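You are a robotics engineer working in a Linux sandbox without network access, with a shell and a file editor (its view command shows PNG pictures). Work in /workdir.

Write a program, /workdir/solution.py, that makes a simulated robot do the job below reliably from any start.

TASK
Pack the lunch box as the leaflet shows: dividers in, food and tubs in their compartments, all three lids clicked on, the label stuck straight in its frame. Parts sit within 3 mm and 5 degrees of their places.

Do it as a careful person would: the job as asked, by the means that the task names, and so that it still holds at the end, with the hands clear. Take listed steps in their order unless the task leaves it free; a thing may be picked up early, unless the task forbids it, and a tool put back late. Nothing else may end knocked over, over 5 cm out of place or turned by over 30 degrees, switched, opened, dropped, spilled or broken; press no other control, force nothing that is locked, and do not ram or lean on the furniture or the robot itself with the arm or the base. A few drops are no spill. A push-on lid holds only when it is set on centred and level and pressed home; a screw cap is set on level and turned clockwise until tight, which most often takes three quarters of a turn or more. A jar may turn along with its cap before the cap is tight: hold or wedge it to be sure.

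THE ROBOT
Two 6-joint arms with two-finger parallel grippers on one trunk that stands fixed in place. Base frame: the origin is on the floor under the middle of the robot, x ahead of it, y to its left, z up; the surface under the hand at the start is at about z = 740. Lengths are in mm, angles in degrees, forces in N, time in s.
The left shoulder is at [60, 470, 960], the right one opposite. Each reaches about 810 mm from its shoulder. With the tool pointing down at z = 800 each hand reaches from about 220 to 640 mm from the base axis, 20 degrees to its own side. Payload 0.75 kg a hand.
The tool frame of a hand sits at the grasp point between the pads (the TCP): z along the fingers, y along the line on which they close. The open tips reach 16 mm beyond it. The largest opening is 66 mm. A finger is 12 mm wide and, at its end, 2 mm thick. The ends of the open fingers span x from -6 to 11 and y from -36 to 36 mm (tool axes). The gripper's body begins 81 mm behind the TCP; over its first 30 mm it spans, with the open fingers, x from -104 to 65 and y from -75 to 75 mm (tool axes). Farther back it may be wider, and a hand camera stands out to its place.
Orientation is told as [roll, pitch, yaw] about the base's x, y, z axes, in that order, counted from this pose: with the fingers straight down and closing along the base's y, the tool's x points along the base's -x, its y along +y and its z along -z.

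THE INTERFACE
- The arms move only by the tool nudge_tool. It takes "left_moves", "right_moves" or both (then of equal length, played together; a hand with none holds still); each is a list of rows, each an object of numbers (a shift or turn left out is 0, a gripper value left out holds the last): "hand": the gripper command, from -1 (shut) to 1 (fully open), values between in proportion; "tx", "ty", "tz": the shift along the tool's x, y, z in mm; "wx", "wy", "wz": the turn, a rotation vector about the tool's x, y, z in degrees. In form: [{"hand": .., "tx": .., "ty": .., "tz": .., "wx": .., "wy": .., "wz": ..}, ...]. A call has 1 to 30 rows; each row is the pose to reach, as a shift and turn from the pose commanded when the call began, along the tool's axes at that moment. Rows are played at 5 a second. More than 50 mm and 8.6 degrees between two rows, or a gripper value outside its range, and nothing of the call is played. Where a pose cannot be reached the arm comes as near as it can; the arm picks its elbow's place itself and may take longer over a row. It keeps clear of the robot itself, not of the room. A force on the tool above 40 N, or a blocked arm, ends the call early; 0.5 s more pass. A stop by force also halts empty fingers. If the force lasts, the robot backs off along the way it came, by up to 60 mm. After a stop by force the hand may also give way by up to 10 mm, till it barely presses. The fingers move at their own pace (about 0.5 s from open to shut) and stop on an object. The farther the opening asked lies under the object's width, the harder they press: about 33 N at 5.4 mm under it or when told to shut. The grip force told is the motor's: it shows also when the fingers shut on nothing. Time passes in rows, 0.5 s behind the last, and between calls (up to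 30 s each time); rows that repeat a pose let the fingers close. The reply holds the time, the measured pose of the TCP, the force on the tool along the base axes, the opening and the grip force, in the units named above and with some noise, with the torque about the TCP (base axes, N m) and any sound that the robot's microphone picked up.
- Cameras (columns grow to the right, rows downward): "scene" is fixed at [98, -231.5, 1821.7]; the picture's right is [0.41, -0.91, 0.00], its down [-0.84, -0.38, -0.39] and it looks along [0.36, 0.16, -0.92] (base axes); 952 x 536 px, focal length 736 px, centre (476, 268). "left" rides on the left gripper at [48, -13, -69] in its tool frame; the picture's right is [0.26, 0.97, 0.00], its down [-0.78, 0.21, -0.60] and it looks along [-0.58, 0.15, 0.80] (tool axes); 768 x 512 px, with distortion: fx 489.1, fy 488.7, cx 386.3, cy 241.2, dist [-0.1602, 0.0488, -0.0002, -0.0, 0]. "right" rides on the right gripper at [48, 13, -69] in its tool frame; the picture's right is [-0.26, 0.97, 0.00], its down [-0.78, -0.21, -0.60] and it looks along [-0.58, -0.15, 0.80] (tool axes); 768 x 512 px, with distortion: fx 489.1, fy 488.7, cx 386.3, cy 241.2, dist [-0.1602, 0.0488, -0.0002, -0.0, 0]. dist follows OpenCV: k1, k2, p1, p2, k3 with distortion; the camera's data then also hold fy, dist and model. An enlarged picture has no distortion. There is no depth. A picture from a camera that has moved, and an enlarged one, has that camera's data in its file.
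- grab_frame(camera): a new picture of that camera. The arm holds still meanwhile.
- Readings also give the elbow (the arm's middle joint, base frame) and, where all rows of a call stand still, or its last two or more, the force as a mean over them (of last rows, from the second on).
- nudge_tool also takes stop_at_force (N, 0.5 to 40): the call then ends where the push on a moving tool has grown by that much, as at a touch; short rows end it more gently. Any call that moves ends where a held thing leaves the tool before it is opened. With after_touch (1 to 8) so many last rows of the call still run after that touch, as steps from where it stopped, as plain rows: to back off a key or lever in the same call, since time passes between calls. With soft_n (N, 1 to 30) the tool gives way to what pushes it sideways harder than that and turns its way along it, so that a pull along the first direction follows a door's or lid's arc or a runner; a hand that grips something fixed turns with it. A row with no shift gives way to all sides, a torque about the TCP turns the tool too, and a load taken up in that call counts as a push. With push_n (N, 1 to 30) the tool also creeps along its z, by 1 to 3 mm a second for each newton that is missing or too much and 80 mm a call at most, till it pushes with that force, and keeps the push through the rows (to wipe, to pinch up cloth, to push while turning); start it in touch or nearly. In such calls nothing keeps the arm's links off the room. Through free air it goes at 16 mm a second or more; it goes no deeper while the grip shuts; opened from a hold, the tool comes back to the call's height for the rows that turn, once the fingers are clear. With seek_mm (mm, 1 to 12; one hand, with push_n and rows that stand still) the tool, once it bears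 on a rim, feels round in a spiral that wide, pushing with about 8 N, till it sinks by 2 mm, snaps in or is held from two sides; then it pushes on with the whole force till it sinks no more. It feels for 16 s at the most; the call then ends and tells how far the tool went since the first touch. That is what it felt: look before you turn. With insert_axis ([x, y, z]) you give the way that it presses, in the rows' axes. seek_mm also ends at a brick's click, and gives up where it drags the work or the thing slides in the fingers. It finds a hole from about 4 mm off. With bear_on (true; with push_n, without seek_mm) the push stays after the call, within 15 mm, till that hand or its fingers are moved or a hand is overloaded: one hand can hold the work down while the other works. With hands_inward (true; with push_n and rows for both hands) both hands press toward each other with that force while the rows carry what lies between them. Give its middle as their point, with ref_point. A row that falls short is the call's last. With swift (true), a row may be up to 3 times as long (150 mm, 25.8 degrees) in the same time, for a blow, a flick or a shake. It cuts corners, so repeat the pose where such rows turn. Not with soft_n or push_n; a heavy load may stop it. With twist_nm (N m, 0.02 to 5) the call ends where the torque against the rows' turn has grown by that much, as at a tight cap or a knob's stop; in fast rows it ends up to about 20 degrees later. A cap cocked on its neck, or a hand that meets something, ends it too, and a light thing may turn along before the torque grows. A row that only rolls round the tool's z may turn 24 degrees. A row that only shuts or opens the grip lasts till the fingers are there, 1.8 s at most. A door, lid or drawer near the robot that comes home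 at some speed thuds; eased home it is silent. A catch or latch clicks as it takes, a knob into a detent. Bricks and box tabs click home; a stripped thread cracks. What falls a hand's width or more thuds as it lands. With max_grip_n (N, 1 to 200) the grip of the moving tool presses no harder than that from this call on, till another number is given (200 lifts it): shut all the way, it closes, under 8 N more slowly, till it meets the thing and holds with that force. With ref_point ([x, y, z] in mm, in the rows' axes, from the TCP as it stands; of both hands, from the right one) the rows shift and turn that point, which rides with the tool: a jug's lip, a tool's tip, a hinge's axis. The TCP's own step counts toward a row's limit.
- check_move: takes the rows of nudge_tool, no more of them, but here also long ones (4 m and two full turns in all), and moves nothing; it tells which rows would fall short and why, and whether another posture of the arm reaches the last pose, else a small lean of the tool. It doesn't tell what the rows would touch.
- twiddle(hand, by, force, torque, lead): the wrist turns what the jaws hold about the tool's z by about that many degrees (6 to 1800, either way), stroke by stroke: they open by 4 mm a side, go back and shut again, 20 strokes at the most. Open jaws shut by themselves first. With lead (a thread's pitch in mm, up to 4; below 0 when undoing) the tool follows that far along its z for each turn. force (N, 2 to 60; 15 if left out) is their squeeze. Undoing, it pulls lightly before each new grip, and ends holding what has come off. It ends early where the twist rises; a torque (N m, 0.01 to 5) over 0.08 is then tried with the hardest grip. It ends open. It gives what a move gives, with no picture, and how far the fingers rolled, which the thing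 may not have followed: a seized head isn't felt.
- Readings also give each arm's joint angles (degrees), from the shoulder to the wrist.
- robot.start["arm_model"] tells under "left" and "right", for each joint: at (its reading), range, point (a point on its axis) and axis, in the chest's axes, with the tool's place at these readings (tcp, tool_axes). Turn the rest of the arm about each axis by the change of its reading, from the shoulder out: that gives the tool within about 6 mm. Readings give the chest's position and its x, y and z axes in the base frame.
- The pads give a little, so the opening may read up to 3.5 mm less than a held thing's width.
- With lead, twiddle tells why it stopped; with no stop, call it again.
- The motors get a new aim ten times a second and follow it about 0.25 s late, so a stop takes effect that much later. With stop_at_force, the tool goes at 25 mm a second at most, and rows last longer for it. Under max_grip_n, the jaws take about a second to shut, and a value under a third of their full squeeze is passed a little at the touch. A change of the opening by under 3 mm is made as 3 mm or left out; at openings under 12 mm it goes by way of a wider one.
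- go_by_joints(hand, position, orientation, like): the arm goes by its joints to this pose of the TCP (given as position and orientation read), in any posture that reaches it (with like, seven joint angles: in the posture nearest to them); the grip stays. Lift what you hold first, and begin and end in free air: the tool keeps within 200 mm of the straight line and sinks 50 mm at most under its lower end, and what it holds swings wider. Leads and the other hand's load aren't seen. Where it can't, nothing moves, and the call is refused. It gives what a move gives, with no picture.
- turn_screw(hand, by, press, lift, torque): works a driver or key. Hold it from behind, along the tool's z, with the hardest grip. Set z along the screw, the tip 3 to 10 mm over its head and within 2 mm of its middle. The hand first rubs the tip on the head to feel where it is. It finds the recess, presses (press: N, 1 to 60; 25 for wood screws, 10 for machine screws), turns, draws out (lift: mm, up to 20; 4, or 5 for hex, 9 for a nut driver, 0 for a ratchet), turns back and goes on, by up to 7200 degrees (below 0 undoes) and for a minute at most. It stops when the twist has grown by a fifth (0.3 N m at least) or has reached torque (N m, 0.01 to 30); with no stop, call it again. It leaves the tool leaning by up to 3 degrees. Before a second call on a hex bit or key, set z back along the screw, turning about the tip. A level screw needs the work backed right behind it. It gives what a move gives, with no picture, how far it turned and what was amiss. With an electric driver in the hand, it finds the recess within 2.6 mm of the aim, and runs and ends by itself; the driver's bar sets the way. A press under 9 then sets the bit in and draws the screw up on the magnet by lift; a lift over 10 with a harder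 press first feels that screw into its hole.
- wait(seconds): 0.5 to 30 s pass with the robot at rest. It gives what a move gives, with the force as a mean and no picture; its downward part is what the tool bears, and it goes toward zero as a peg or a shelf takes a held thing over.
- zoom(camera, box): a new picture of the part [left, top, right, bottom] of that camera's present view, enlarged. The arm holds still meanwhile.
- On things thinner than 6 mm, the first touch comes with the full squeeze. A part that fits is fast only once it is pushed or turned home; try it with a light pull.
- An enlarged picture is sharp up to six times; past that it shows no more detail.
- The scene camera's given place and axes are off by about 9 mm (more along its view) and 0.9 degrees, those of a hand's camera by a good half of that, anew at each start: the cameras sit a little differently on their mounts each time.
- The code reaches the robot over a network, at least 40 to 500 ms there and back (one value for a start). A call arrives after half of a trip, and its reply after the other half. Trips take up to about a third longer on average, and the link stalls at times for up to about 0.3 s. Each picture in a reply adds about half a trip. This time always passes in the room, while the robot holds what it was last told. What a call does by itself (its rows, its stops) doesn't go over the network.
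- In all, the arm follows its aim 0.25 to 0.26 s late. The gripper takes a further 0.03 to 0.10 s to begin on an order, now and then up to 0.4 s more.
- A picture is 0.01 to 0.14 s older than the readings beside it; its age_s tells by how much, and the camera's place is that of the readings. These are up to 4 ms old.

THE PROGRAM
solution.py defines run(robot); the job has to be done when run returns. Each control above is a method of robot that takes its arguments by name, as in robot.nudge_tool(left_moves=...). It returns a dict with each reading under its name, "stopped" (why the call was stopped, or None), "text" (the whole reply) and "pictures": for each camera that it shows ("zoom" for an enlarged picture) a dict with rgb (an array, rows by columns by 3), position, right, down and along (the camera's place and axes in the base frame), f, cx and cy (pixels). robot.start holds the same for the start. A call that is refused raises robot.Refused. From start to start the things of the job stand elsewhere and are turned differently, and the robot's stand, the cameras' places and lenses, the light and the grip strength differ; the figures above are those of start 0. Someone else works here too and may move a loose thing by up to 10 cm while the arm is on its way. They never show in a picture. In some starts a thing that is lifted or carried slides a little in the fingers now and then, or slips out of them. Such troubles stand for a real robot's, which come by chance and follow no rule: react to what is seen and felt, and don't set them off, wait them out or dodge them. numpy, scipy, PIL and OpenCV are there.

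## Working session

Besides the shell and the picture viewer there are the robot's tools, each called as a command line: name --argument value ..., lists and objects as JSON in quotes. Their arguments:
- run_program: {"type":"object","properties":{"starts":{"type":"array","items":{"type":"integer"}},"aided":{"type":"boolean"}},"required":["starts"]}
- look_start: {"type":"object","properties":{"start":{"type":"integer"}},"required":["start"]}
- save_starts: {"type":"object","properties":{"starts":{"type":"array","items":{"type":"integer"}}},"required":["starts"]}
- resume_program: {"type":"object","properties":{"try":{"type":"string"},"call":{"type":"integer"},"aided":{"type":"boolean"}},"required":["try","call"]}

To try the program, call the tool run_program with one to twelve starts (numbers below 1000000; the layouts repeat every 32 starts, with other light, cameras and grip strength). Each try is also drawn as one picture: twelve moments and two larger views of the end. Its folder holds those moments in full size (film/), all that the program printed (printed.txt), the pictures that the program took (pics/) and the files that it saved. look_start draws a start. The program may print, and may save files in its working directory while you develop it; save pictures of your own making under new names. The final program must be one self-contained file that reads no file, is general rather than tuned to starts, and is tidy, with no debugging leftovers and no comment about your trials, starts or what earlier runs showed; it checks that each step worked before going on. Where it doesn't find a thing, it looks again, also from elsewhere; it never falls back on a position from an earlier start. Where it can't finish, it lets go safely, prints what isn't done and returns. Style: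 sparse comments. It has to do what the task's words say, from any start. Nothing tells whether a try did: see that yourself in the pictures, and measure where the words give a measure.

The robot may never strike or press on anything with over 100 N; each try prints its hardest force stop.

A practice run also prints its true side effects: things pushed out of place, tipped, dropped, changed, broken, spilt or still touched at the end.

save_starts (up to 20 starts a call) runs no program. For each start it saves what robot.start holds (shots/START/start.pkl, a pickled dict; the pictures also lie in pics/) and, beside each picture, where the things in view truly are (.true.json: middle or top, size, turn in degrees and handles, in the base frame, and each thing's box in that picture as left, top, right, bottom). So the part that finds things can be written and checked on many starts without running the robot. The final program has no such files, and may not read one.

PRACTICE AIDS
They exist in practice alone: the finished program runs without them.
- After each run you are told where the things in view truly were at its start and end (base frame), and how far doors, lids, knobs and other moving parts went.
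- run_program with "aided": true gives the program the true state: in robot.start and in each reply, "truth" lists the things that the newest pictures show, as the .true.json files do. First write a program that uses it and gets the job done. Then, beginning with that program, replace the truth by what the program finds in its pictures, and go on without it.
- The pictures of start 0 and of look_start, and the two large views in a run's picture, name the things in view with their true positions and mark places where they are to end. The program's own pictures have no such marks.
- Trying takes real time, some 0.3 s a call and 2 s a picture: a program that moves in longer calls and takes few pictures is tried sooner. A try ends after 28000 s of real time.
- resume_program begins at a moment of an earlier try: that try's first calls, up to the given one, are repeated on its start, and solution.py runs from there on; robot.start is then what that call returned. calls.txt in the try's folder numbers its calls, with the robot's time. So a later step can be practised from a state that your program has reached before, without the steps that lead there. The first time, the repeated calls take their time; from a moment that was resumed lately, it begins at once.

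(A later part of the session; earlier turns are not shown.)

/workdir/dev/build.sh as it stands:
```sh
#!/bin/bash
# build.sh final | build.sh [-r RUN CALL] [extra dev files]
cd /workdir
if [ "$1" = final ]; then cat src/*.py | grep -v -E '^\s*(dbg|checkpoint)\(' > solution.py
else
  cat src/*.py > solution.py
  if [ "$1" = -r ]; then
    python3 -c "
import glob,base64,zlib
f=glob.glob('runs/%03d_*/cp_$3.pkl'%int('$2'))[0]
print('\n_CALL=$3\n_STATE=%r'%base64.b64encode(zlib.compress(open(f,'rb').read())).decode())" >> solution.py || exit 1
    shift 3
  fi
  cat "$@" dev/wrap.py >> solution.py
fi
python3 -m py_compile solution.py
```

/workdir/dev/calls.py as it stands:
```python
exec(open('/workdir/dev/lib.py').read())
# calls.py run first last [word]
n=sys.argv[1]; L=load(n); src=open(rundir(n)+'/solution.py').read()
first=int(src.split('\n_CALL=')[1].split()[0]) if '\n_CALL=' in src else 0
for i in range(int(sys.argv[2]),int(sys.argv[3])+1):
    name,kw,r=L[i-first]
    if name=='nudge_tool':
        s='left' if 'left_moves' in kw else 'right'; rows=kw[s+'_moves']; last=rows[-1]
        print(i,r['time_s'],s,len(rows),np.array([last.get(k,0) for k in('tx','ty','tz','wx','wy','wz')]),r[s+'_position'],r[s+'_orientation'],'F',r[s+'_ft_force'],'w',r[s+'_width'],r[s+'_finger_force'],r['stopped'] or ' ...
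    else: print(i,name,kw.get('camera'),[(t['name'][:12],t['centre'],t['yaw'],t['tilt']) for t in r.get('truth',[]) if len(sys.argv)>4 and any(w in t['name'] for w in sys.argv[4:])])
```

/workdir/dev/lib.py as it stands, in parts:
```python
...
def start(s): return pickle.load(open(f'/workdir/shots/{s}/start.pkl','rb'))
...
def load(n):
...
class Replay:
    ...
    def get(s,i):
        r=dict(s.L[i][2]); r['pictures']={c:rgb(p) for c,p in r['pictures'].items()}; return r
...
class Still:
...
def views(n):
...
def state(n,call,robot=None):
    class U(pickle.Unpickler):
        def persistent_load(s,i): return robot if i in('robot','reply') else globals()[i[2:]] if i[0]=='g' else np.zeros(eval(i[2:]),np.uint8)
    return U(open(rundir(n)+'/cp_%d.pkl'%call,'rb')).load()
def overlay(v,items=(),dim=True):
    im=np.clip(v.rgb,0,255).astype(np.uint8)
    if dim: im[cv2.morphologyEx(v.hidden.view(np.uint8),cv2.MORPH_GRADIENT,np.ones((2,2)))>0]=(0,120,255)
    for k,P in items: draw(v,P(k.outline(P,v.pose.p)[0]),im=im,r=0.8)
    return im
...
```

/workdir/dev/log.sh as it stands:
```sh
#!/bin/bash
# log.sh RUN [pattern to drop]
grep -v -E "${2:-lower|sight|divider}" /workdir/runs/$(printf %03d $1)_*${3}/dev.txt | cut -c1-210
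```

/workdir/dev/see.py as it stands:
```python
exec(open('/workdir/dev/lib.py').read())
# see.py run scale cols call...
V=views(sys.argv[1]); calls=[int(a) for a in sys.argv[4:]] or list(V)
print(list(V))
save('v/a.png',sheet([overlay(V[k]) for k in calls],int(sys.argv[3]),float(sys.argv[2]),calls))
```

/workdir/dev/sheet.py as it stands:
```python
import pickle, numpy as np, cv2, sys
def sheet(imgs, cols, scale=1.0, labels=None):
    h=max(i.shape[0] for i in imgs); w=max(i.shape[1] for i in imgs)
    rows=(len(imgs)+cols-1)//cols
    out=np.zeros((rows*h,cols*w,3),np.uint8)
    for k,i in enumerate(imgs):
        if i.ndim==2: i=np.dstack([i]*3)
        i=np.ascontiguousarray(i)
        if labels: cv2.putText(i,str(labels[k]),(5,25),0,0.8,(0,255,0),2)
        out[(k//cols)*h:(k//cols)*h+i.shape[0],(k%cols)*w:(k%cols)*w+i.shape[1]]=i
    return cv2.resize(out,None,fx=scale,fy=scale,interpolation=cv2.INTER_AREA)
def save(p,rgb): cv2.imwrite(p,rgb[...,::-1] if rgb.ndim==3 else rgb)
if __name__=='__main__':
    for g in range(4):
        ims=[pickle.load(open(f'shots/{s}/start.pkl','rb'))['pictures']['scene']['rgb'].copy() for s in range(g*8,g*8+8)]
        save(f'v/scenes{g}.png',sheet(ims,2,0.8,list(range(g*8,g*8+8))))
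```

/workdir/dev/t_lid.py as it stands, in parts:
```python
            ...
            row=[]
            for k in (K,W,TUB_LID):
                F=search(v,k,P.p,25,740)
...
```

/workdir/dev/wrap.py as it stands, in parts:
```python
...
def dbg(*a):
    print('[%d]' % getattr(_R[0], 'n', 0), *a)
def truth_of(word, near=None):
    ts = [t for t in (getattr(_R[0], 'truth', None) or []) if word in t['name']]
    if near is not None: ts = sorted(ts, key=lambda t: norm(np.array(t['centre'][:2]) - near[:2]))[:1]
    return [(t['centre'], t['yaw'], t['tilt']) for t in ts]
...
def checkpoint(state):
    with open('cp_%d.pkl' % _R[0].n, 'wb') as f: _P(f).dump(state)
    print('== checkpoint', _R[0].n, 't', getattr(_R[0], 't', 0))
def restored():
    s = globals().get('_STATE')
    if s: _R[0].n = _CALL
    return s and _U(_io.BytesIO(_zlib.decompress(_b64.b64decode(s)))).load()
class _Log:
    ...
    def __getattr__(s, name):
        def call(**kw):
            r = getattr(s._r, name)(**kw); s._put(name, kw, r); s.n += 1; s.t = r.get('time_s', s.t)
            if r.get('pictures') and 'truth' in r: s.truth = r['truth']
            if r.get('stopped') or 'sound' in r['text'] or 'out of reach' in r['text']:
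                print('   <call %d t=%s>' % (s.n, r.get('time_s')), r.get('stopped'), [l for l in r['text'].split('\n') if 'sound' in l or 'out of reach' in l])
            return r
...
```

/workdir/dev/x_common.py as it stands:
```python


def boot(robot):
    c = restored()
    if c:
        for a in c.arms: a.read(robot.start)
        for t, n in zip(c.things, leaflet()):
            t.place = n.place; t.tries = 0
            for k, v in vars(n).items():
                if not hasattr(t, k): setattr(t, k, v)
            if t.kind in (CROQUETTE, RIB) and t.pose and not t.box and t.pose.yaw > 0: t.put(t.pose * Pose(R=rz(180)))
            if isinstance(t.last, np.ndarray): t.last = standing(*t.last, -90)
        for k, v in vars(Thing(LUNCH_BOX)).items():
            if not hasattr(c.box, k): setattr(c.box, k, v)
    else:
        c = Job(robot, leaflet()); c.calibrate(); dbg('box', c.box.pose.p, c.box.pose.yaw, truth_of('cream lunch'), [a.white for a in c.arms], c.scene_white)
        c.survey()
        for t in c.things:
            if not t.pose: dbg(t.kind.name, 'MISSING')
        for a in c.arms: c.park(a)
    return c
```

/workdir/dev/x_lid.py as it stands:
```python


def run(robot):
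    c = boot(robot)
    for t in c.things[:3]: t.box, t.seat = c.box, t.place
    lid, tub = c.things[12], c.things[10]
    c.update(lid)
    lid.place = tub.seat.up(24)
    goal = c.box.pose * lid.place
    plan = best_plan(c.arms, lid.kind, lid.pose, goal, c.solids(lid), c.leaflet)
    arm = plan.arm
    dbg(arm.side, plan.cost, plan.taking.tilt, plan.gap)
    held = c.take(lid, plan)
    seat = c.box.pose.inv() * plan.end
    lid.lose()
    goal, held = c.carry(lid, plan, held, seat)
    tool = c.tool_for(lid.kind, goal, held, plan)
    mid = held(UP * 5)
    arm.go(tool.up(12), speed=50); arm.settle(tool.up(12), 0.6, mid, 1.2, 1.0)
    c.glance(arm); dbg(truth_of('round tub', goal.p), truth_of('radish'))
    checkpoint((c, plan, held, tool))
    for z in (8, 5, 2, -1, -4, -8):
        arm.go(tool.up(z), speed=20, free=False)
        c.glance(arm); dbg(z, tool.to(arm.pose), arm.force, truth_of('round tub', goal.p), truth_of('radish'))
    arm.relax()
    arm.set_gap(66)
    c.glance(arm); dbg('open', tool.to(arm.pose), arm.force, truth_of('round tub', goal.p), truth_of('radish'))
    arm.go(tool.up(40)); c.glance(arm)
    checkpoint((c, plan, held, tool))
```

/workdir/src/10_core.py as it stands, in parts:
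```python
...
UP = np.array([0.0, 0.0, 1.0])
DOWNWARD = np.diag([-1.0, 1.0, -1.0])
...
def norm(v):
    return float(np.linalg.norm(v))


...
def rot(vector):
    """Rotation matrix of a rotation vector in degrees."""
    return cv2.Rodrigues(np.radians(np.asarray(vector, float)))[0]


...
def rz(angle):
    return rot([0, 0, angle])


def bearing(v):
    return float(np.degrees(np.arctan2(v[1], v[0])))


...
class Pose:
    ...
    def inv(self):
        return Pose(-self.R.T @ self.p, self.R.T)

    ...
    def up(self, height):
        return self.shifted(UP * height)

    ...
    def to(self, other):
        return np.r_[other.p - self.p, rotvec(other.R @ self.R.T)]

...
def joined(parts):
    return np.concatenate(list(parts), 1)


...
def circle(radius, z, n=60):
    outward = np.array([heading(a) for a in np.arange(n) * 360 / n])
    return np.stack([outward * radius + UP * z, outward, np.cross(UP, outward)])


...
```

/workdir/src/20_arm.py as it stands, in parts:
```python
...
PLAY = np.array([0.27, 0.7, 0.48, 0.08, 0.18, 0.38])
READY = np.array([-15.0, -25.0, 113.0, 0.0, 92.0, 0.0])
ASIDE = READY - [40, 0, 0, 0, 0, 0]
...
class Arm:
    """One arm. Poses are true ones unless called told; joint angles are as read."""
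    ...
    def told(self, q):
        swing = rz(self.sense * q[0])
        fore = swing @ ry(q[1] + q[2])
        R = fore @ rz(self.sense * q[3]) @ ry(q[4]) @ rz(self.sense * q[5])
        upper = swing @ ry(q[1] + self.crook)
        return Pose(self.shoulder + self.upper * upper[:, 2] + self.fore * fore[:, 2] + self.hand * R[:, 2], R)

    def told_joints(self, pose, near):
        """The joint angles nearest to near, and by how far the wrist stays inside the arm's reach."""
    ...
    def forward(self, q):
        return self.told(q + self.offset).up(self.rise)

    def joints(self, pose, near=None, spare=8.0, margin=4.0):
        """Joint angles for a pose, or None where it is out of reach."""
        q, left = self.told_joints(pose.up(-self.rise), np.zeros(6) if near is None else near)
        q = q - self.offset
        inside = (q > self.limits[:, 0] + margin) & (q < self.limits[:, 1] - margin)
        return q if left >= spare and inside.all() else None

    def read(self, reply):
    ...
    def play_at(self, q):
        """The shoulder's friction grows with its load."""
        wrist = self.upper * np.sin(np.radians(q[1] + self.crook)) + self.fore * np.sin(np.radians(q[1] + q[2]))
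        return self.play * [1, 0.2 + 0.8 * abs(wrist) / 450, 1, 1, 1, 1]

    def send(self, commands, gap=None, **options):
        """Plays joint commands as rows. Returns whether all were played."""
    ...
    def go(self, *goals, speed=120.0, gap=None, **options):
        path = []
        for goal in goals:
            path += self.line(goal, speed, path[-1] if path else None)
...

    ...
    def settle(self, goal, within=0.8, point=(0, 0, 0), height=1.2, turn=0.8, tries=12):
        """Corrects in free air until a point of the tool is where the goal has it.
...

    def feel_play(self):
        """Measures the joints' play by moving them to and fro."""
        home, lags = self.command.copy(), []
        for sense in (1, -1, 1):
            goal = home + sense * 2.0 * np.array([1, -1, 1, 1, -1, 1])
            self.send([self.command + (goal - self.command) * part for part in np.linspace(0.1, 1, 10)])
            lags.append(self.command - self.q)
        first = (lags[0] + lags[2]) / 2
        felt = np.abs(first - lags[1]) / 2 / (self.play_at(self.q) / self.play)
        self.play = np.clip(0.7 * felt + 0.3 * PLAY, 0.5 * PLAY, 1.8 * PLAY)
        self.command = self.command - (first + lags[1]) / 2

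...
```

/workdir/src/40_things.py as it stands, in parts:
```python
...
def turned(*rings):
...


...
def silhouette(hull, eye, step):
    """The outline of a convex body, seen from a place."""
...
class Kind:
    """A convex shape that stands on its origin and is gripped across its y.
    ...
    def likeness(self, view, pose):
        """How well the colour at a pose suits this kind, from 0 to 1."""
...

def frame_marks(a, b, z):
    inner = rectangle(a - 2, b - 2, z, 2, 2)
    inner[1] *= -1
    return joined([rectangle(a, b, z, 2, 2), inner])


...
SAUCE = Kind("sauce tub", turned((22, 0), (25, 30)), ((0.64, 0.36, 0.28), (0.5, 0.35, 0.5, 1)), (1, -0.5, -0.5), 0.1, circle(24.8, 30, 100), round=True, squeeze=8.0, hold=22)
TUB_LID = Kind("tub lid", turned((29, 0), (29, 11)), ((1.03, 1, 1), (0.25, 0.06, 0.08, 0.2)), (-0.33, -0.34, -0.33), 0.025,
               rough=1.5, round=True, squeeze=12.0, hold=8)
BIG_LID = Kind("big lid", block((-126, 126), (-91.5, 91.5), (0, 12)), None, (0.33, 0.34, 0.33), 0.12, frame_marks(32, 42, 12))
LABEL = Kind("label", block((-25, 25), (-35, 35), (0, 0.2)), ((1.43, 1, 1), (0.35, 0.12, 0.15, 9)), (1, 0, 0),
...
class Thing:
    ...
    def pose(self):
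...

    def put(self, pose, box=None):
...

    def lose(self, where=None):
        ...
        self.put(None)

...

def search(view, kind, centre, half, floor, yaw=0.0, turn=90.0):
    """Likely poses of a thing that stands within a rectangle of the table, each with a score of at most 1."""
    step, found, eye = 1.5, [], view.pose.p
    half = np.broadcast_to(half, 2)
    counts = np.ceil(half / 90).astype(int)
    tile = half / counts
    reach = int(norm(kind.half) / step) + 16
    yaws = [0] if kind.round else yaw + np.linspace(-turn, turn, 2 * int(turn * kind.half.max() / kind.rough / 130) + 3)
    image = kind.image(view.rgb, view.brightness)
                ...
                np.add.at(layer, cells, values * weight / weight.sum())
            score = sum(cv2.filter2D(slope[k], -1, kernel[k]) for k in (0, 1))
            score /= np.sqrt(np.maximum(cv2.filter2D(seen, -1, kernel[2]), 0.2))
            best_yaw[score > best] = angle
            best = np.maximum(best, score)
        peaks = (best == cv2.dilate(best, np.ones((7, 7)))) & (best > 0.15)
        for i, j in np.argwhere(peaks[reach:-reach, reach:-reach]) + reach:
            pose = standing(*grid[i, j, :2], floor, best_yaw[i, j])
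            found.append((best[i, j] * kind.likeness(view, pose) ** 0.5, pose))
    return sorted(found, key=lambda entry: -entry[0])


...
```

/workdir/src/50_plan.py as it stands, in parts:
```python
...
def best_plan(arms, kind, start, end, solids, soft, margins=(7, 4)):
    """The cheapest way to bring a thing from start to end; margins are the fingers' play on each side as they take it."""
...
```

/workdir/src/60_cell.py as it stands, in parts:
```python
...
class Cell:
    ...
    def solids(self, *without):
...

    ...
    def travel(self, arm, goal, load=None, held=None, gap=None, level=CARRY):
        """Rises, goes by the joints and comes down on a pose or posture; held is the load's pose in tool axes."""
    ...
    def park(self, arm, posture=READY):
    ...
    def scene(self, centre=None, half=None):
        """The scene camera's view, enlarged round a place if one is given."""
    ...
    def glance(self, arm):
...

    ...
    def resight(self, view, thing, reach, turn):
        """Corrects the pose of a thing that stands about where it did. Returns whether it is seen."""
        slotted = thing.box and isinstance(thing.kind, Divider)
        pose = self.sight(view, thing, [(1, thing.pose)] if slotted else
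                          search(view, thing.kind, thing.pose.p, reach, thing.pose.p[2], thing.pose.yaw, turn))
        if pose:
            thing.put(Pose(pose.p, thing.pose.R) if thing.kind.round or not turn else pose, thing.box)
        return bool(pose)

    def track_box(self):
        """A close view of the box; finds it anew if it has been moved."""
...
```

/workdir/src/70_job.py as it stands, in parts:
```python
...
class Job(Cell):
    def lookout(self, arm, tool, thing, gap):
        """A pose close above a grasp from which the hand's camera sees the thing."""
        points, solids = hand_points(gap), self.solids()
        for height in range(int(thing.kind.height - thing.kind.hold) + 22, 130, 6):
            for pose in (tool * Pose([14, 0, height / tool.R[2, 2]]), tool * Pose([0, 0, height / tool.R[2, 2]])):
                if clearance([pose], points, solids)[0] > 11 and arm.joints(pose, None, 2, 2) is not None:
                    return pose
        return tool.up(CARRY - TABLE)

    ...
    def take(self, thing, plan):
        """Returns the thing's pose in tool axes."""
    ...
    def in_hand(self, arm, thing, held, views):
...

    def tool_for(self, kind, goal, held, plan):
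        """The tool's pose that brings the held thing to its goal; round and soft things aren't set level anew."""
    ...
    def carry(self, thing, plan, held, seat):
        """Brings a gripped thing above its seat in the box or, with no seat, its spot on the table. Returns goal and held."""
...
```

View /workdir/v/a.png

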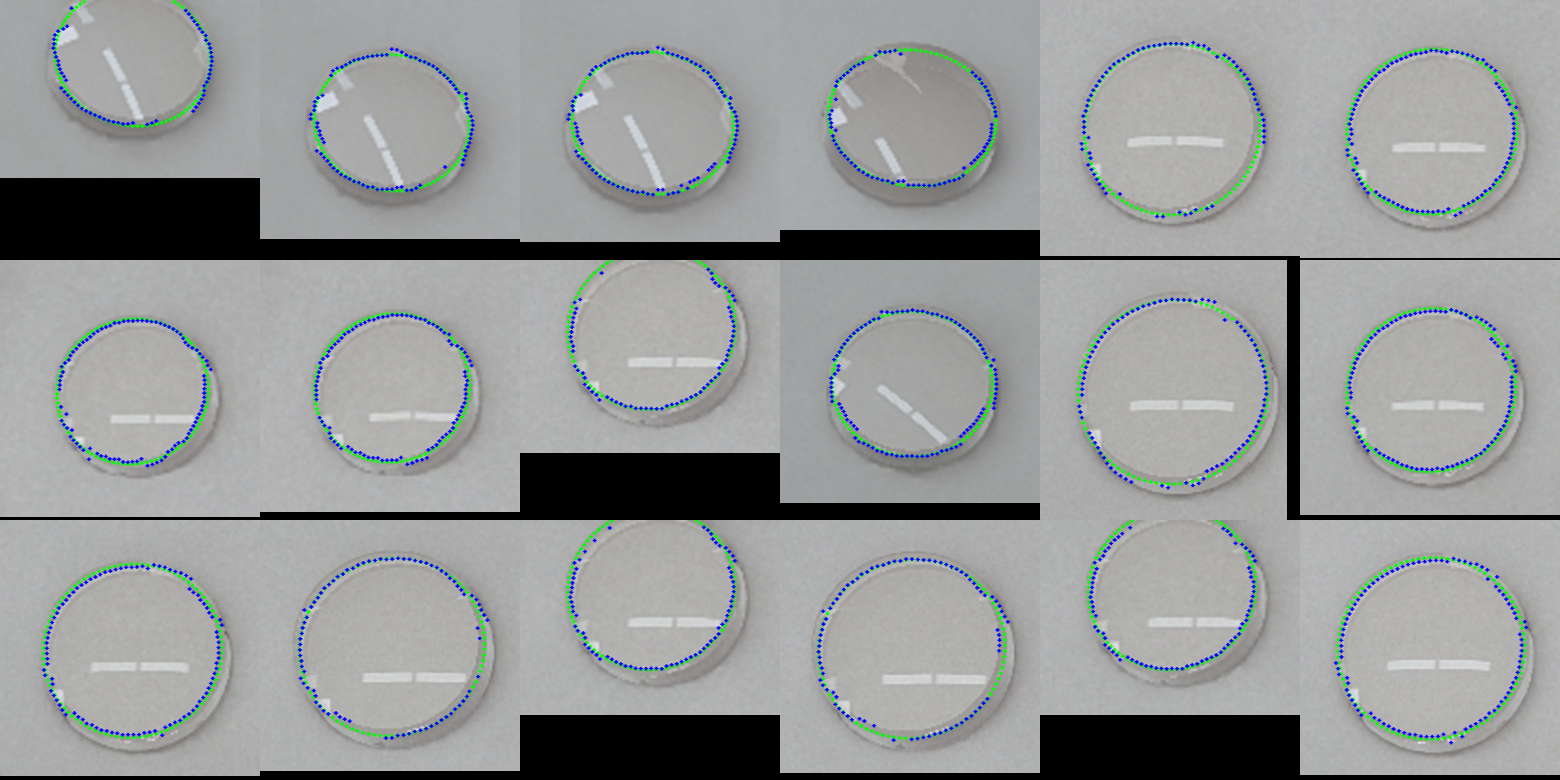

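```bash
cd /workdir; python3 - <<'E'
p='src/40_things.py'; s=open(p).read()
s=s.replace('''def frame_marks(''','''class ClearLid(Kind):
    """Known by the bright disc inside its skirt and, from afar, by the skirt being darker than the table."""

    def outline(self, pose, eye):
        if norm(eye - pose.p) < 400:
            return self.marks
        return joined([self.marks, silhouette(self.hull, pose.inv()(eye), 1.5) * [[[1]], [[-1]], [[1]]]])


def frame_marks(''')
a=s.index("TUB_LID = Kind("); b=s.index("BIG_LID = Kind(")
s=s[:a]+'''TUB_LID = ClearLid("tub lid", turned((29, 0), (29, 11)), ((1.03, 1, 1), (0.25, 0.06, 0.08, 0.2)), (0.33, 0.34, 0.33), 0.03,
                   circle(26.2, 10, 100), rough=1.3, round=True, squeeze=12.0, hold=7)
'''+s[b:]
s=s.replace("yaw=0.0, turn=90.0):","yaw=0.0, turn=90.0, credit=0.0):")
s=s.replace("kind.likeness(view, pose) ** 0.5, pose))","max(credit, kind.likeness(view, pose)) ** 0.5, pose))")
open(p,'w').write(s)
p='src/60_cell.py'; s=open(p).read()
s=s.replace("thing.pose.p[2], thing.pose.yaw, turn))","thing.pose.p[2], thing.pose.yaw, turn, 0.35))")
open(p,'w').write(s)
E
sed -i 's/for k in (K,W,TUB_LID)/for k in (K,TUB_LID)/' dev/t_lid.py; python3 dev/t_lid.py | cut -d'|' -f1,2,4,6 | awk 'NR%2==1 || NR>35'
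sed -i 's/c.things\[12\], c.things\[10\]/c.things[13], c.things[10]/' dev/x_lid.py; dev/build.sh -r 22 229 dev/x_common.py dev/x_lid.py && echo ok
```

```text
012_start25 | 4 | 1.1 | 0.51 [21.26  1.01] f0.75
012_start25 | 61 | 1.1 | 0.59 [4.95 0.01] f0.79
012_start25 | 62 | 1.2 | 0.59 [ 4.76 -0.04] f0.81
012_start25 | 63 | 1.3 | 0.61 [5.12 0.97] f0.72
014 | 58 | 1.6 | 0.57 [ 10.67 -11.97] f0.78
014 | 60 | 1.4 | 0.56 [0.4 1.8] f0.68
014 | 61 | 1.0 | 0.68 [0.01 1.98] f0.86
014 | 62 | 1.1 | 0.65 [-0.06  1.93] f0.82
014 | 134 | 1.4 | 0.56 [-0.05  1.86] f0.80
020_start5 | 5 | 1.2 | 0.55 [ 1.88 -0.61] f0.80
022 | 134 | 1.9 | 0.58 [0.06 1.74] f0.66
022 | 135 | 1.4 | 0.56 [0.52 1.98] f0.69
022 | 139 | 1.6 | 0.61 [0.16 1.72] f0.71
022 | 140 | 1.9 | 0.68 [-0.62  1.82] f0.75
022 | 141 | 1.4 | 0.54 [-0.18  1.89] f0.80
022 | 179 | 1.9 | 0.68 [-0.64  1.72] f0.75
022 | 181 | 1.4 | 0.54 [-0.11  1.87] f0.79
023 | 230 | 1.9 | 0.60 [0.1  1.68] f0.66
023 | 230 | 1.9 | 0.67 [-0.65  1.78] f0.73
023 | 232 | 4.4 | 0.71 [1.58 2.13] f0.94
ok
```

resume_program --try "runs/022_start2" --call 229 --aided true

```text
start 2: the program ran to its end; ended at 575 s after 37 calls; force stops 0; side effects: none; picture: runs/024_start2/film.png
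truly, at the start (base frame, mm): cream lunch box middle [348.0, -179.0, 765.0], turned -86.0 degrees; long divider middle [564.0, -134.0, 766.0], turned -89.0 degrees; short divider middle [494.0, -136.0, 766.0], turned -89.0 degrees; short divider middle [529.0, -135.0, 766.0], turned -89.0 degrees; small croquette middle [323.0, 278.0, 759.0], turned -85.0 degrees; glazed rib middle [332.0, 178.0, 758.0], turned -85.0 degrees; rice roll slice middle [340.0, 83.0, 755.0], turned -85.0 degrees; rice roll slice middle [264.0, 77.0, 755.0], turned -85.0 degrees; chicken bite middle [245.0, 276.0, 758.0], turned -85.0 degrees; chicken bite middle [251.0, 209.0, 758.0], turned -85.0 degrees; chicken bite middle [256.0, 142.0, 758.0], turned -85.0 degrees; radish tub middle [486.0, 236.0, 755.0], turned 91.0 degrees; sauce tub middle [589.0, 236.0, 755.0], turned -17.0 degrees; lunch box label middle [482.0, -386.0, 815.0], turned -101.0 degrees; round tub lid middle [452.0, 28.0, 745.0], turned -165.0 degrees; round tub lid middle [547.0, 131.0, 745.0], turned 150.0 degrees
truly, at the end (base frame, mm): cream lunch box middle [356.0, -179.0, 765.0], turned -87.0 degrees; long divider middle [356.0, -179.0, 764.0], turned -87.0 degrees; short divider middle [359.0, -220.0, 764.0], turned -177.0 degrees; short divider middle [354.0, -139.0, 764.0], turned -177.0 degrees; small croquette middle [323.0, 278.0, 759.0], turned -85.0 degrees; glazed rib middle [332.0, 178.0, 758.0], turned -85.0 degrees; rice roll slice middle [340.0, 83.0, 755.0], turned -85.0 degrees; rice roll slice middle [264.0, 77.0, 755.0], turned -85.0 degrees; chicken bite middle [245.0, 276.0, 758.0], turned -85.0 degrees; chicken bite middle [251.0, 209.0, 758.0], turned -85.0 degrees; chicken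 bite middle [256.0, 142.0, 758.0], turned -85.0 degrees; radish tub middle [316.0, -178.0, 759.0], turned 53.0 degrees; sauce tub middle [316.0, -261.0, 759.0], turned -72.0 degrees; lunch box label middle [482.0, -386.0, 815.0], turned -101.0 degrees; round tub lid middle [316.0, -178.0, 775.0], turned -162.0 degrees; round tub lid middle [547.0, 131.0, 745.0], turned 150.0 degrees
```

```bash
cd /workdir; dev/log.sh 24 "xxx"
```

```text
[230]       sight tub lid [452.12  29.62 740.  ] -0.0 score 0.60 fit 0.65 vis 1.00 like 0.97 [([452.0, 28.0, 745.0], -165.0, 0)]
[230] right 21.505259615392717 160.00000000000003 66.0
[232]       sight tub lid [452.14  30.74 740.  ] -0.0 score 0.52 fit 0.96 vis 1.00 like 0.38 [([452.0, 28.0, 745.0], -165.0, 0)]
[232]    spot [0.02 1.12 0.  ]
[236]       lower [-0.03 -0.17  0.73 -0.12 -0.32  0.18] [-3.7 -3.1  4.3]
[237]    grip [-0.44  0.69  0.7   0.29 -0.06 -0.02] width 55.2 force 10.1
[239]       sight box [ 355.95 -176.66  740.  ] -85.8 score 0.73 fit 1.00 vis 0.67 like 1.00 [([353.0, -178.0, 765.0], -86.0, 0)]
[240]    in hand [ 3.68  0.95 -4.68 -0.   -0.   -0.  ] fit 0.98 vis 0.81 [ 315.08 -177.17  812.19] 4.2 0.9 [([312.0, -179.0, 812.0], -161.0, 1)]
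[249] [([311.0, -182.0, 779.0], -161.0, 1)] [([311.0, -182.0, 759.0], 51.0, 0)]
== checkpoint 249 t 548.6
[251] 8 [ 0.65 -0.62  7.73 -0.06 -0.15  0.08] [-3.9 -2.3  1.8] [([311.0, -183.0, 776.0], -161.0, 0)] [([311.0, -182.0, 759.0], 51.0, 0)]
[253] 5 [ 1.8   1.35  6.51  0.47 -0.53  0.21] [-1.6 -2.3  4.3] [([312.0, -181.0, 775.0], -161.0, 1)] [([312.0, -181.0, 759.0], 52.0, 0)]
[255] 2 [ 2.33  1.99  6.22  0.68 -0.58 -0.09] [-1.8 -2.6  8.6] [([313.0, -180.0, 774.0], -161.0, 1)] [([313.0, -180.0, 759.0], 52.0, 0)]
[257] -1 [ 2.85  3.69  5.3   1.07 -0.83 -0.06] [-1.  -2.5 14.5] [([314.0, -178.0, 774.0], -161.0, 0)] [([313.0, -179.0, 759.0], 52.0, 0)]
[259] -4 [ 3.63  4.    3.92  1.21 -1.02 -0.58] [-0.9 -1.8 15.7] [([314.0, -178.0, 774.0], -162.0, 1)] [([314.0, -178.0, 759.0], 52.0, 0)]
[261] -8 [ 5.29  5.84  3.99  1.58 -1.12  0.15] [-8.6 -6.4 23.1] [([316.0, -176.0, 774.0], -161.0, 1)] [([316.0, -177.0, 759.0], 53.0, 0)]
[264] open [ 4.68  5.91  4.6   1.59 -1.    0.32] [ 0.   0.7 -0.9] [([316.0, -176.0, 775.0], -161.0, 0)] [([316.0, -176.0, 759.0], 53.0, 0)]
== checkpoint 266 t 574.1
real 85 s, cpu 1 s, sim 574.1
```

```bash
cd /workdir; cat dev/lagfit.py; cat > /tmp/a.py <<'E'
exec(open('/workdir/dev/lib.py').read())
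L=load(24); st=start(2); arm=Arm(Still(st),'right')
c,plan,held,tool=state(24,249,st)
a=c.right; cmd=a.told(a.command)
for i in range(249,263):
    name,kw,r=L[i-229]
    if name!='nudge_tool': continue
    if i>249:
        row=kw['right_moves'][-1]; cmd=cmd*Pose([row['tx'],row['ty'],row['tz']],rot([row['wx'],row['wy'],row['wz']]))
    arm.read(r); qc=arm.told_joints(cmd,arm.q)[0]; base=arm.told(arm.q)
    J=np.column_stack([base.to(arm.told(arm.q+s))/0.01 for s in 0.01*np.eye(6)])
    J[:3]*=180/np.pi/1000
    tau=-J.T@np.r_[r['right_ft_force'],r['right_ft_torque']]
    print(i,'lag',qc-arm.q,'tau',tau)
print(arm.q)
E
python3 /tmp/a.py; python3 dev/see.py 24 0.65 3 232 240 249 255 264 266
```

```text
exec(open('/workdir/dev/lib.py').read())
def series(n):
    L=load(n); st=start(2); arms={s:Arm(Still(st),s) for s in('left','right')}; out=[]
    for name,kw,r in L:
        if name!='nudge_tool': continue
        s='left' if 'left_moves' in kw else 'right'; a=arms[s]; a.read(r); last=kw[s+'_moves'][-1]
        P=a.told(a.q); J=np.column_stack([P.to(a.told(a.q+d))/0.01 for d in 0.01*np.eye(6)])
        W=np.column_stack([(a.told(a.q+d)([0,0,-a.hand])-P([0,0,-a.hand]))/0.01 for d in 0.01*np.eye(6)])*180/np.pi/1000
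        tau=np.r_[-(W.T@r[s+'_ft_force'])[:3],-(J[3:].T@r[s+'_ft_torque'])[3:]]
        out.append(dict(side=s,q=a.q.copy(),tau=tau,J=J,step=np.array([last.get(k,0) for k in('tx','ty','tz','wx','wy','wz')]),R=P.R,n=len(kw[s+'_moves']),stop=r['stopped'],w=a.width,F=r[s+'_ft_force'],play=a.play_at(a.q)))
    return out
def plot(x,y,lim):
    im=np.full((300,300,3),255,np.uint8); cv2.line(im,(150,0),(150,300),(200,200,200)); cv2.line(im,(0,150),(300,150),(200,200,200)); cv2.rectangle(im,(0,0),(299,299),(0,0,0))
    for u,v in zip(x,y): cv2.circle(im,(int(150+145*np.clip(u/lim[0],-1,1)),int(150-145*np.clip(v/lim[1],-1,1))),2,(200,0,0),-1)
    cv2.putText(im,'%g %g'%lim,(5,15),0,0.5,(0,0,0)); return im
if __name__=='__main__':
    S=series(19)+series(21); s=[e for e in S if e['side']=='right']; X=[];Y=[];Z=[];T=[]
    for a,b in zip(s,s[1:]):
        if norm(b['step'][:3])<12 and norm(b['step'][3:])<3 and abs(a['w']-b['w'])<1 and b['F'][2]<6 and a['F'][2]<6:
            dc=np.linalg.solve(a['J'],np.r_[a['R']@b['step'][:3],a['R']@b['step'][3:]])
            X.append(dc-(b['q']-a['q'])); Y.append(b['tau']-a['tau']); Z.append(b['q']-a['q']); T.append(b['tau'])
    X,Y,Z,T=map(np.array,(X,Y,Z,T)); ims=[]
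    L=[1,3,1.5,.3,.3]
    for j,l in zip((0,1,2,4,5),L): ims.append(plot(X[:,j],Y[:,j],(1.5,2*l))); print(j,np.corrcoef(X[:,j],Y[:,j])[0,1])
    for j,l in zip((0,1,2,4,5),L): ims.append(plot(Z[:,j],T[:,j],(1,l)))
    save('/workdir/v/a.png',sheet(ims,5))
250 lag [ 0.36  0.53 -0.2   0.68 -0.11 -0.06] tau [-0.67 -0.14 -1.59  0.23 -0.93  0.14]
252 lag [ 0.36  0.7  -0.06 -0.14  0.08  0.3 ] tau [ 0.03  1.05 -0.35  0.09 -0.51  0.05]
254 lag [ 0.29  1.11  0.28 -0.27 -0.03  0.18] tau [ 0.12  2.69  0.5  -0.1  -0.48  0.01]
256 lag [ 0.28  1.37  0.31 -0.69  0.06  0.28] tau [ 0.34  5.01  2.01 -0.34 -0.35 -0.02]
258 lag [ 0.04  1.63  0.35 -0.86  0.15  0.26] tau [ 0.18  5.56  2.47 -0.47 -0.37 -0.03]
260 lag [-0.18  2.06  0.32 -0.44 -0.43 -0.02] tau [-0.58  7.25  0.64 -0.28 -1.29 -0.03]
262 lag [-0.04  0.05  0.05 -0.01 -0.14 -0.07] tau [-0.19  0.32  1.35 -0.24  0.47 -0.02]
[ 38.71  22.11 123.09  41.79  28.48  91.98]
[230, 232, 239, 240, 249, 251, 253, 255, 257, 259, 261, 264, 266]
```

View /workdir/v/a.png

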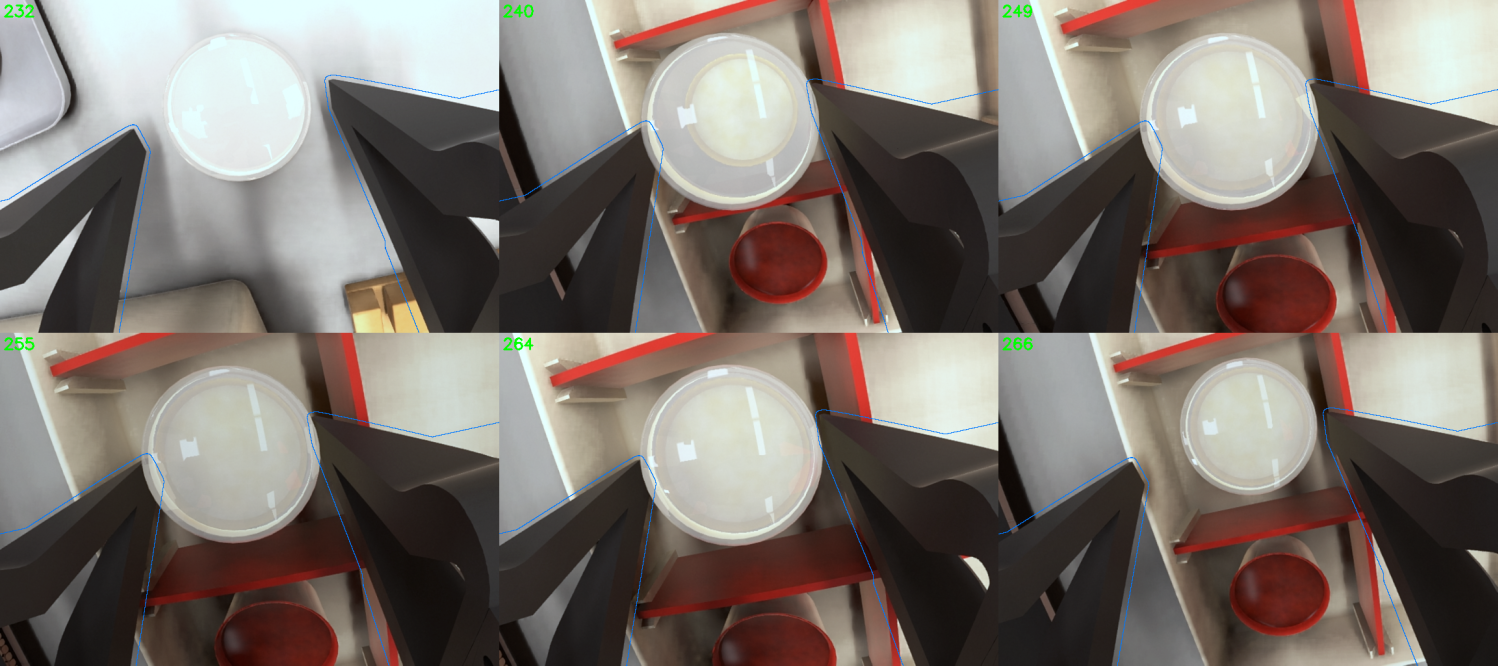

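```bash
cd /workdir; python3 - <<'E'
p='src/20_arm.py'; s=open(p).read()
s=s.replace('''READY = np''','''# The joints' stiffness in N m a degree.
STIFFNESS = np.array([0.75, 4.6, 4.0, 0.4, 0.65, 0.3])
READY = np''')
s=s.replace('''    def feel_play(self):''','''    def pressing(self, q, point, force):
        """The command under which a point of the tool, held up in the posture q, pushes straight down with this force."""
        lever = np.array([self.forward(q)(point)[2] - self.forward(q + step)(point)[2] for step in 0.01 * np.eye(6)])
        lever = np.degrees(lever / 0.01) / 1000
        return q + force * lever / STIFFNESS + self.play_at(q) * np.clip(lever / 0.03, -1, 1)

    def feel_play(self):''')
open(p,'w').write(s)
E
cat > dev/x_lid2.py <<'E'


def run(robot):
    c, plan, held, tool = restored()
    for a in c.arms: a.read(robot.start)
    arm = c.right; tub = c.things[10]
    c.park(arm)
    v = c.track_box()
    lid = c.things[13]; lid.put(tub.pose.up(26), c.box); tub.lose()
    dbg(c.resight(v, lid, 10, 0), lid.pose.p, truth_of('round tub', lid.pose.p))
    TIP = np.array([2.5, 0, 16.2])
    top = lid.pose.up(11).p
    tool = Pose(top, rz(bearing(top - arm.shoulder)) @ DOWNWARD) * Pose(-TIP)
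    c.travel(arm, tool.up(25), gap=0)
    arm.go(tool.up(4), speed=40); arm.settle(tool.up(4), 0.7, TIP)
    q = arm.joints(tool)
    dbg(q, arm.force)
    for F in (0, 5, 10, 15, 20, 25, 30, 35, 40):
        goal = arm.pressing(q, TIP, F); start = arm.command
        ok = arm.send([start + (goal - start) * t for t in (0.4, 0.8, 1)])
        lag = goal - arm.q
        c.glance(arm)
        dbg(F, ok, tool.to(arm.pose), arm.force, 'lag', lag, truth_of('round tub', top), truth_of('radish'))
        if not ok: break
    arm.send([arm.pressing(q, TIP, 5), q]); arm.go(tool.up(30)); c.glance(arm)
    dbg(truth_of('round tub', top), truth_of('radish'))
    c.park(arm); c.track_box()
    checkpoint(c)
E
dev/build.sh -r 24 266 dev/x_common.py dev/x_lid2.py && echo ok
```

```text
ok
```

resume_program --try "runs/024_start2" --call 266 --aided true

```text
start 2: the program ran to its end; ended at 624 s after 33 calls; force stops 0; side effects: none; picture: runs/025_start2/film.png
truly, at the start (base frame, mm): cream lunch box middle [348.0, -179.0, 765.0], turned -86.0 degrees; long divider middle [564.0, -134.0, 766.0], turned -89.0 degrees; short divider middle [494.0, -136.0, 766.0], turned -89.0 degrees; short divider middle [529.0, -135.0, 766.0], turned -89.0 degrees; small croquette middle [323.0, 278.0, 759.0], turned -85.0 degrees; glazed rib middle [332.0, 178.0, 758.0], turned -85.0 degrees; rice roll slice middle [340.0, 83.0, 755.0], turned -85.0 degrees; rice roll slice middle [264.0, 77.0, 755.0], turned -85.0 degrees; chicken bite middle [245.0, 276.0, 758.0], turned -85.0 degrees; chicken bite middle [251.0, 209.0, 758.0], turned -85.0 degrees; chicken bite middle [256.0, 142.0, 758.0], turned -85.0 degrees; radish tub middle [486.0, 236.0, 755.0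], turned 91.0 degrees; sauce tub middle [589.0, 236.0, 755.0], turned -17.0 degrees; lunch box label middle [482.0, -386.0, 815.0], turned -101.0 degrees; round tub lid middle [452.0, 28.0, 745.0], turned -165.0 degrees; round tub lid middle [547.0, 131.0, 745.0], turned 150.0 degrees
truly, at the end (base frame, mm): cream lunch box middle [356.0, -180.0, 765.0], turned -87.0 degrees; long divider middle [356.0, -179.0, 764.0], turned -87.0 degrees; short divider middle [358.0, -220.0, 764.0], turned -177.0 degrees; short divider middle [354.0, -139.0, 764.0], turned -177.0 degrees; small croquette middle [323.0, 278.0, 759.0], turned -85.0 degrees; glazed rib middle [332.0, 178.0, 758.0], turned -85.0 degrees; rice roll slice middle [340.0, 83.0, 755.0], turned -85.0 degrees; rice roll slice middle [264.0, 77.0, 755.0], turned -85.0 degrees; chicken bite middle [245.0, 276.0, 758.0], turned -85.0 degrees; chicken bite middle [251.0, 209.0, 758.0], turned -85.0 degrees; chicken bite middle [256.0, 142.0, 758.0], turned -85.0 degrees; radish tub middle [314.0, -180.0, 759.0], turned 53.0 degrees; sauce tub middle [316.0, -261.0, 759.0], turned -72.0 degrees; lunch box label middle [482.0, -386.0, 815.0], turned -101.0 degrees; round tub lid middle [314.0, -180.0, 773.0], turned -162.0 degrees; round tub lid middle [547.0, 131.0, 745.0], turned 150.0 degrees
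```

```bash
cd /workdir; dev/log.sh 25 "xxx"
```

```text
[268]       sight box [ 359.   -178.07  740.  ] -86.3 score 0.89 fit 1.00 vis 1.00 like 1.00 [([356.0, -179.0, 765.0], -87.0, 0)]
[268] False [ 316.67 -180.8   770.  ] [([316.0, -178.0, 775.0], -162.0, 0)]
[276] [ 47.5   24.43 110.52   1.42  46.8    2.12] [-1.2 -1.6 -2.4]
[278] 0 True [ 0.53 -0.05 -0.31  0.02 -0.35  0.36] [2.  1.4 6.7] lag [-0.04  0.59  0.18  0.22  0.35  0.11] [([316.0, -177.0, 775.0], -162.0, 0)] [([316.0, -178.0, 759.0], 53.0, 0)]
[280] 5 True [ 0.12 -0.64 -0.27 -0.13 -0.25  0.36] [-2.1 -1.2  9.3] lag [-0.08  0.99  0.44  0.35  0.24 -0.02] [([316.0, -178.0, 774.0], -162.0, 0)] [([316.0, -178.0, 759.0], 53.0, 0)]
[282] 10 True [ 0.2  -0.65 -0.48 -0.06 -0.32  0.36] [ 1.5  2.4 15.5] lag [-0.06  1.4   0.66  0.35  0.27 -0.  ] [([316.0, -178.0, 774.0], -162.0, 0)] [([316.0, -178.0, 759.0], 53.0, 0)]
[284] 15 True [ 0.73 -0.61 -1.63 -0.01 -0.34  0.33] [ 1.3  1.5 18.8] lag [0.02 1.74 0.8  0.35 0.55 0.08] [([316.0, -178.0, 773.0], -162.0, 0)] [([316.0, -178.0, 759.0], 53.0, 0)]
[286] 20 True [ 0.63 -0.84 -1.64 -0.03 -0.33  0.33] [ 2.7  2.7 21.6] lag [0.02 2.18 1.03 0.35 0.55 0.08] [([316.0, -178.0, 773.0], -162.0, 0)] [([316.0, -178.0, 759.0], 53.0, 0)]
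[288] 25 True [ 0.48 -1.01 -1.7  -0.09 -0.29  0.33] [ 2.2  2.3 23.9] lag [0.02 2.59 1.31 0.35 0.42 0.08] [([315.0, -178.0, 773.0], -162.0, 0)] [([316.0, -178.0, 759.0], 53.0, 0)]
[290] 30 True [ 0.14 -1.58 -1.76 -0.15 -0.26  0.33] [ 1.7  1.9 29.5] lag [0.03 3.03 1.51 0.35 0.44 0.09] [([315.0, -179.0, 773.0], -162.0, 0)] [([315.0, -178.0, 759.0], 53.0, 0)]
[292] 35 True [ 0.1  -1.76 -1.81 -0.2  -0.22  0.33] [ 0.8  0.3 32.3] lag [0.04 3.43 1.81 0.34 0.31 0.11] [([315.0, -179.0, 773.0], -162.0, 0)] [([315.0, -179.0, 759.0], 53.0, 0)]
[294] 40 True [ 0.24 -1.64 -1.92 -0.29 -0.26  0.34] [-0.1  0.2 39.5] lag [-0.    3.83  2.11  0.48  0.17 -0.03] [([315.0, -179.0, 773.0], -162.0, 0)] [([315.0, -179.0, 759.0], 53.0, 0)]
[297] [([314.0, -180.0, 773.0], -162.0, 0)] [([314.0, -180.0, 759.0], 53.0, 0)]
[299]       sight box [ 358.83 -178.18  740.  ] -86.3 score 0.90 fit 1.00 vis 1.00 like 1.00 [([356.0, -179.0, 764.0], -87.0, 0)]
== checkpoint 299 t 623.3
real 52 s, cpu 1 s, sim 623.3
```

```bash
cd /workdir; cat > /tmp/a.py <<'E'
exec(open('/workdir/dev/lib.py').read())
L=load(25)
for i in (281,283,285,293,295):
    name,kw,r=L[i-266]; print(i,[k for k in r if 'left' not in k and 'right' not in k]); print([l for l in r['text'].split('\n') if not l.startswith(('left','right','chest'))])
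print([t for t in L[297-266][2]['truth'] if 'round' in t['name'] or 'radish' in t['name']])
E
python3 /tmp/a.py; cat runs/025_start2/calls.txt | sed -n '275,299p' | cut -c1-200; ls runs/025_start2; cat runs/025_start2/printed.txt
```

```text
281 ['stopped', 'text', 'time_s', 'chest position', 'chest axes', 'truth', 'pictures']
['time_s: 600.5']
283 ['stopped', 'text', 'time_s', 'chest position', 'chest axes', 'heard', 'truth', 'pictures']
['time_s: 602.8', 'heard: snap']
285 ['stopped', 'text', 'time_s', 'chest position', 'chest axes', 'truth', 'pictures']
['time_s: 605.1']
293 ['stopped', 'text', 'time_s', 'chest position', 'chest axes', 'truth', 'pictures']
['time_s: 614.3']
295 ['stopped', 'text', 'time_s', 'chest position', 'chest axes', 'truth', 'pictures']
['time_s: 616.4']
[{'name': 'radish tub', 'centre': [314.0, -180.0, 759.0], 'size': [50.0, 50.0, 30.0], 'yaw': 53.0, 'tilt': 0, 'foot_top_z': [744.0, 774.0]}, {'name': 'round tub lid', 'centre': [314.0, -180.0, 773.0], 'size': [58.0, 58.0, 11.0], 'yaw': -162.0, 'tilt': 0, 'foot_top_z': [768.0, 779.0]}, {'name': 'round tub lid', 'centre': [547.0, 131.0, 745.0], 'size': [58.0, 58.0, 11.0], 'yaw': 150.0, 'tilt': 0, 'foot_top_z': [740.0, 751.0]}]
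275 593.0 s nudge_tool
276 594.2 s nudge_tool
277 595.8 s nudge_tool
278 596.3 s grab_frame
279 598.1 s nudge_tool
280 598.7 s grab_frame
281 600.5 s nudge_tool
282 600.9 s grab_frame
283 602.8 s nudge_tool
284 603.2 s grab_frame
285 605.1 s nudge_tool
286 605.5 s grab_frame
287 607.4 s nudge_tool
288 607.8 s grab_frame
289 609.7 s nudge_tool
290 610.2 s grab_frame
291 612.0 s nudge_tool
292 612.5 s grab_frame
293 614.3 s nudge_tool
294 614.8 s grab_frame
295 616.4 s nudge_tool
296 618.2 s nudge_tool
297 618.7 s grab_frame
298 623.3 s nudge_tool
299 623.7 s zoom
calls.txt
cp_299.pkl
dev.txt
film
film.png
log.pkl
pics
printed.txt
solution.py
views.pkl
```

```bash
cd /workdir; sed -i "s/'sound' in r\['text'\]/r.get('heard')/; s/if 'sound' in l or/if 'heard' in l or/" dev/wrap.py; sed -i "s/'sound' in l/'heard' in l/" dev/calls.py; cat > /tmp/a.py <<'E'
exec(open('/workdir/dev/lib.py').read())
for d in sorted(glob.glob('runs/0[12]*')):
    try: L=load(os.path.basename(d))
    except Exception: continue
    h=[(i,r['heard']) for i,(n,k,r) in enumerate(L) if r.get('heard')]
    if h: print(d,h)
V=views(25); a=overlay(V[299]); b=overlay(V[297])
save('v/a.png',sheet([a,b],2))
E
python3 /tmp/a.py
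```

```text
runs/025_start2 [(17, 'snap')]
```

View /workdir/v/a.png

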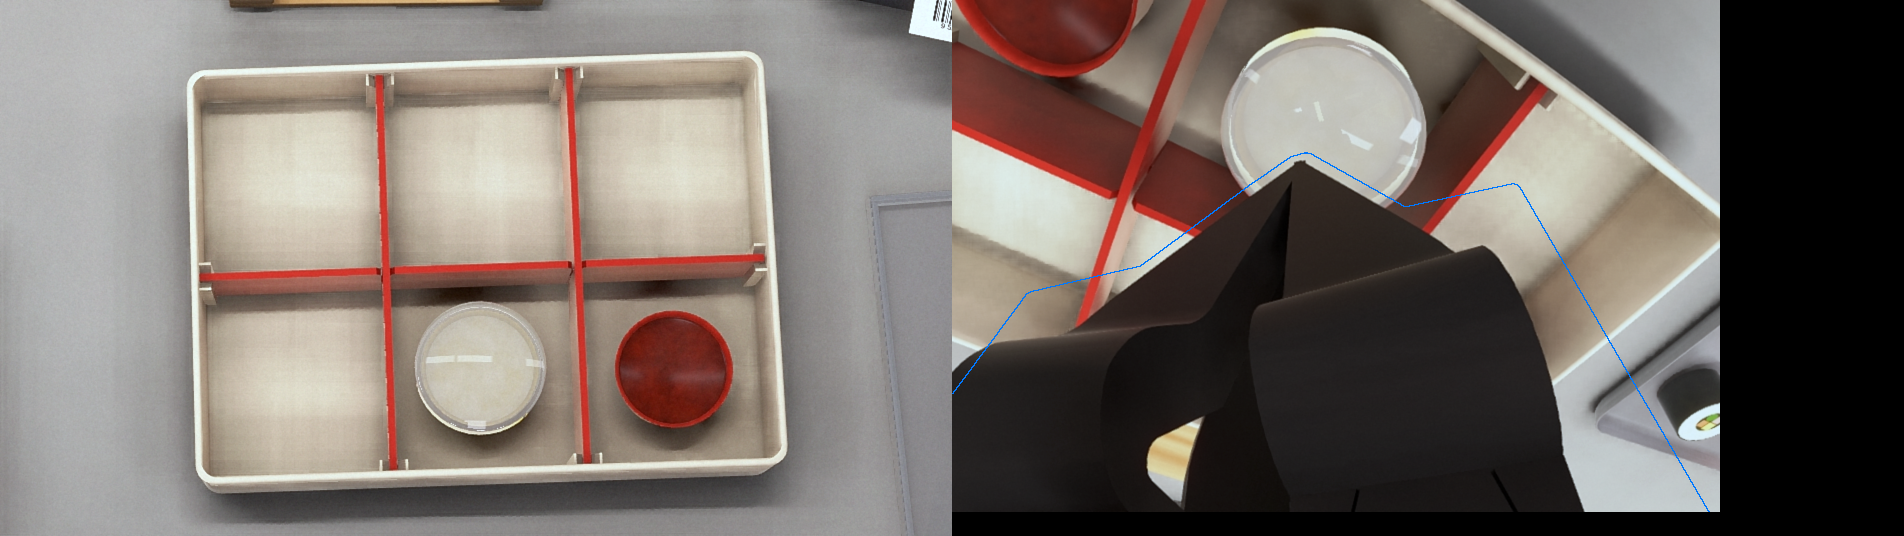

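```bash
cd /workdir; python3 - <<'E'
p='src/40_things.py'; s=open(p).read()
s=s.replace("0.12, frame_marks(32, 42, 12))","0.12, frame_marks(32, 42, 12),\n               hold=20)")
open(p,'w').write(s)
p='src/70_job.py'; s=open(p).read()
s=s.replace("range(int(thing.kind.height - thing.kind.hold) + 22, 130, 6)","range(50 if thing.kind is BIG_LID else int(thing.kind.height - thing.kind.hold) + 22, 130, 6)")
open(p,'w').write(s)
E
cat > dev/x_big.py <<'E'


def run(robot):
    c = boot(robot)
    c.things[13].put(None)
    lid = c.things[14]
    v = c.scene(lid.pose.p, 160); dbg(c.resight(v, lid, 10, 5), lid.pose.p, lid.pose.yaw, [t for t in robot.truth if 'lid' in t['name']])
    goal = c.box.pose * lid.place
    plan = best_plan(c.arms, lid.kind, lid.pose, goal, c.solids(lid), c.leaflet)
    arm = plan.arm
    dbg(arm.side, plan.cost, plan.taking.tilt, plan.gap, plan.taking.p)
    held = c.take(lid, plan)
    c.glance(arm)
    seat = c.box.pose.inv() * plan.end
    lid.lose()
    goal, held = c.carry(lid, plan, held, seat)
    dbg(arm.force, [t for t in robot.truth if 'lid' in t['name'] and 'tub' not in t['name']])
    tool = c.tool_for(lid.kind, goal, held, plan)
    mid = held(UP * 5)
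    arm.go(tool.up(15), speed=50); arm.settle(tool.up(15), 0.6, mid, 1.2, 0.3)
    views = [c.track_box(), c.glance(arm)]
    held = c.in_hand(arm, lid, held, views)
    checkpoint((c, plan, held, seat))
E
dev/build.sh -r 25 299 dev/x_common.py dev/x_big.py && echo ok
```

```text
ok
```

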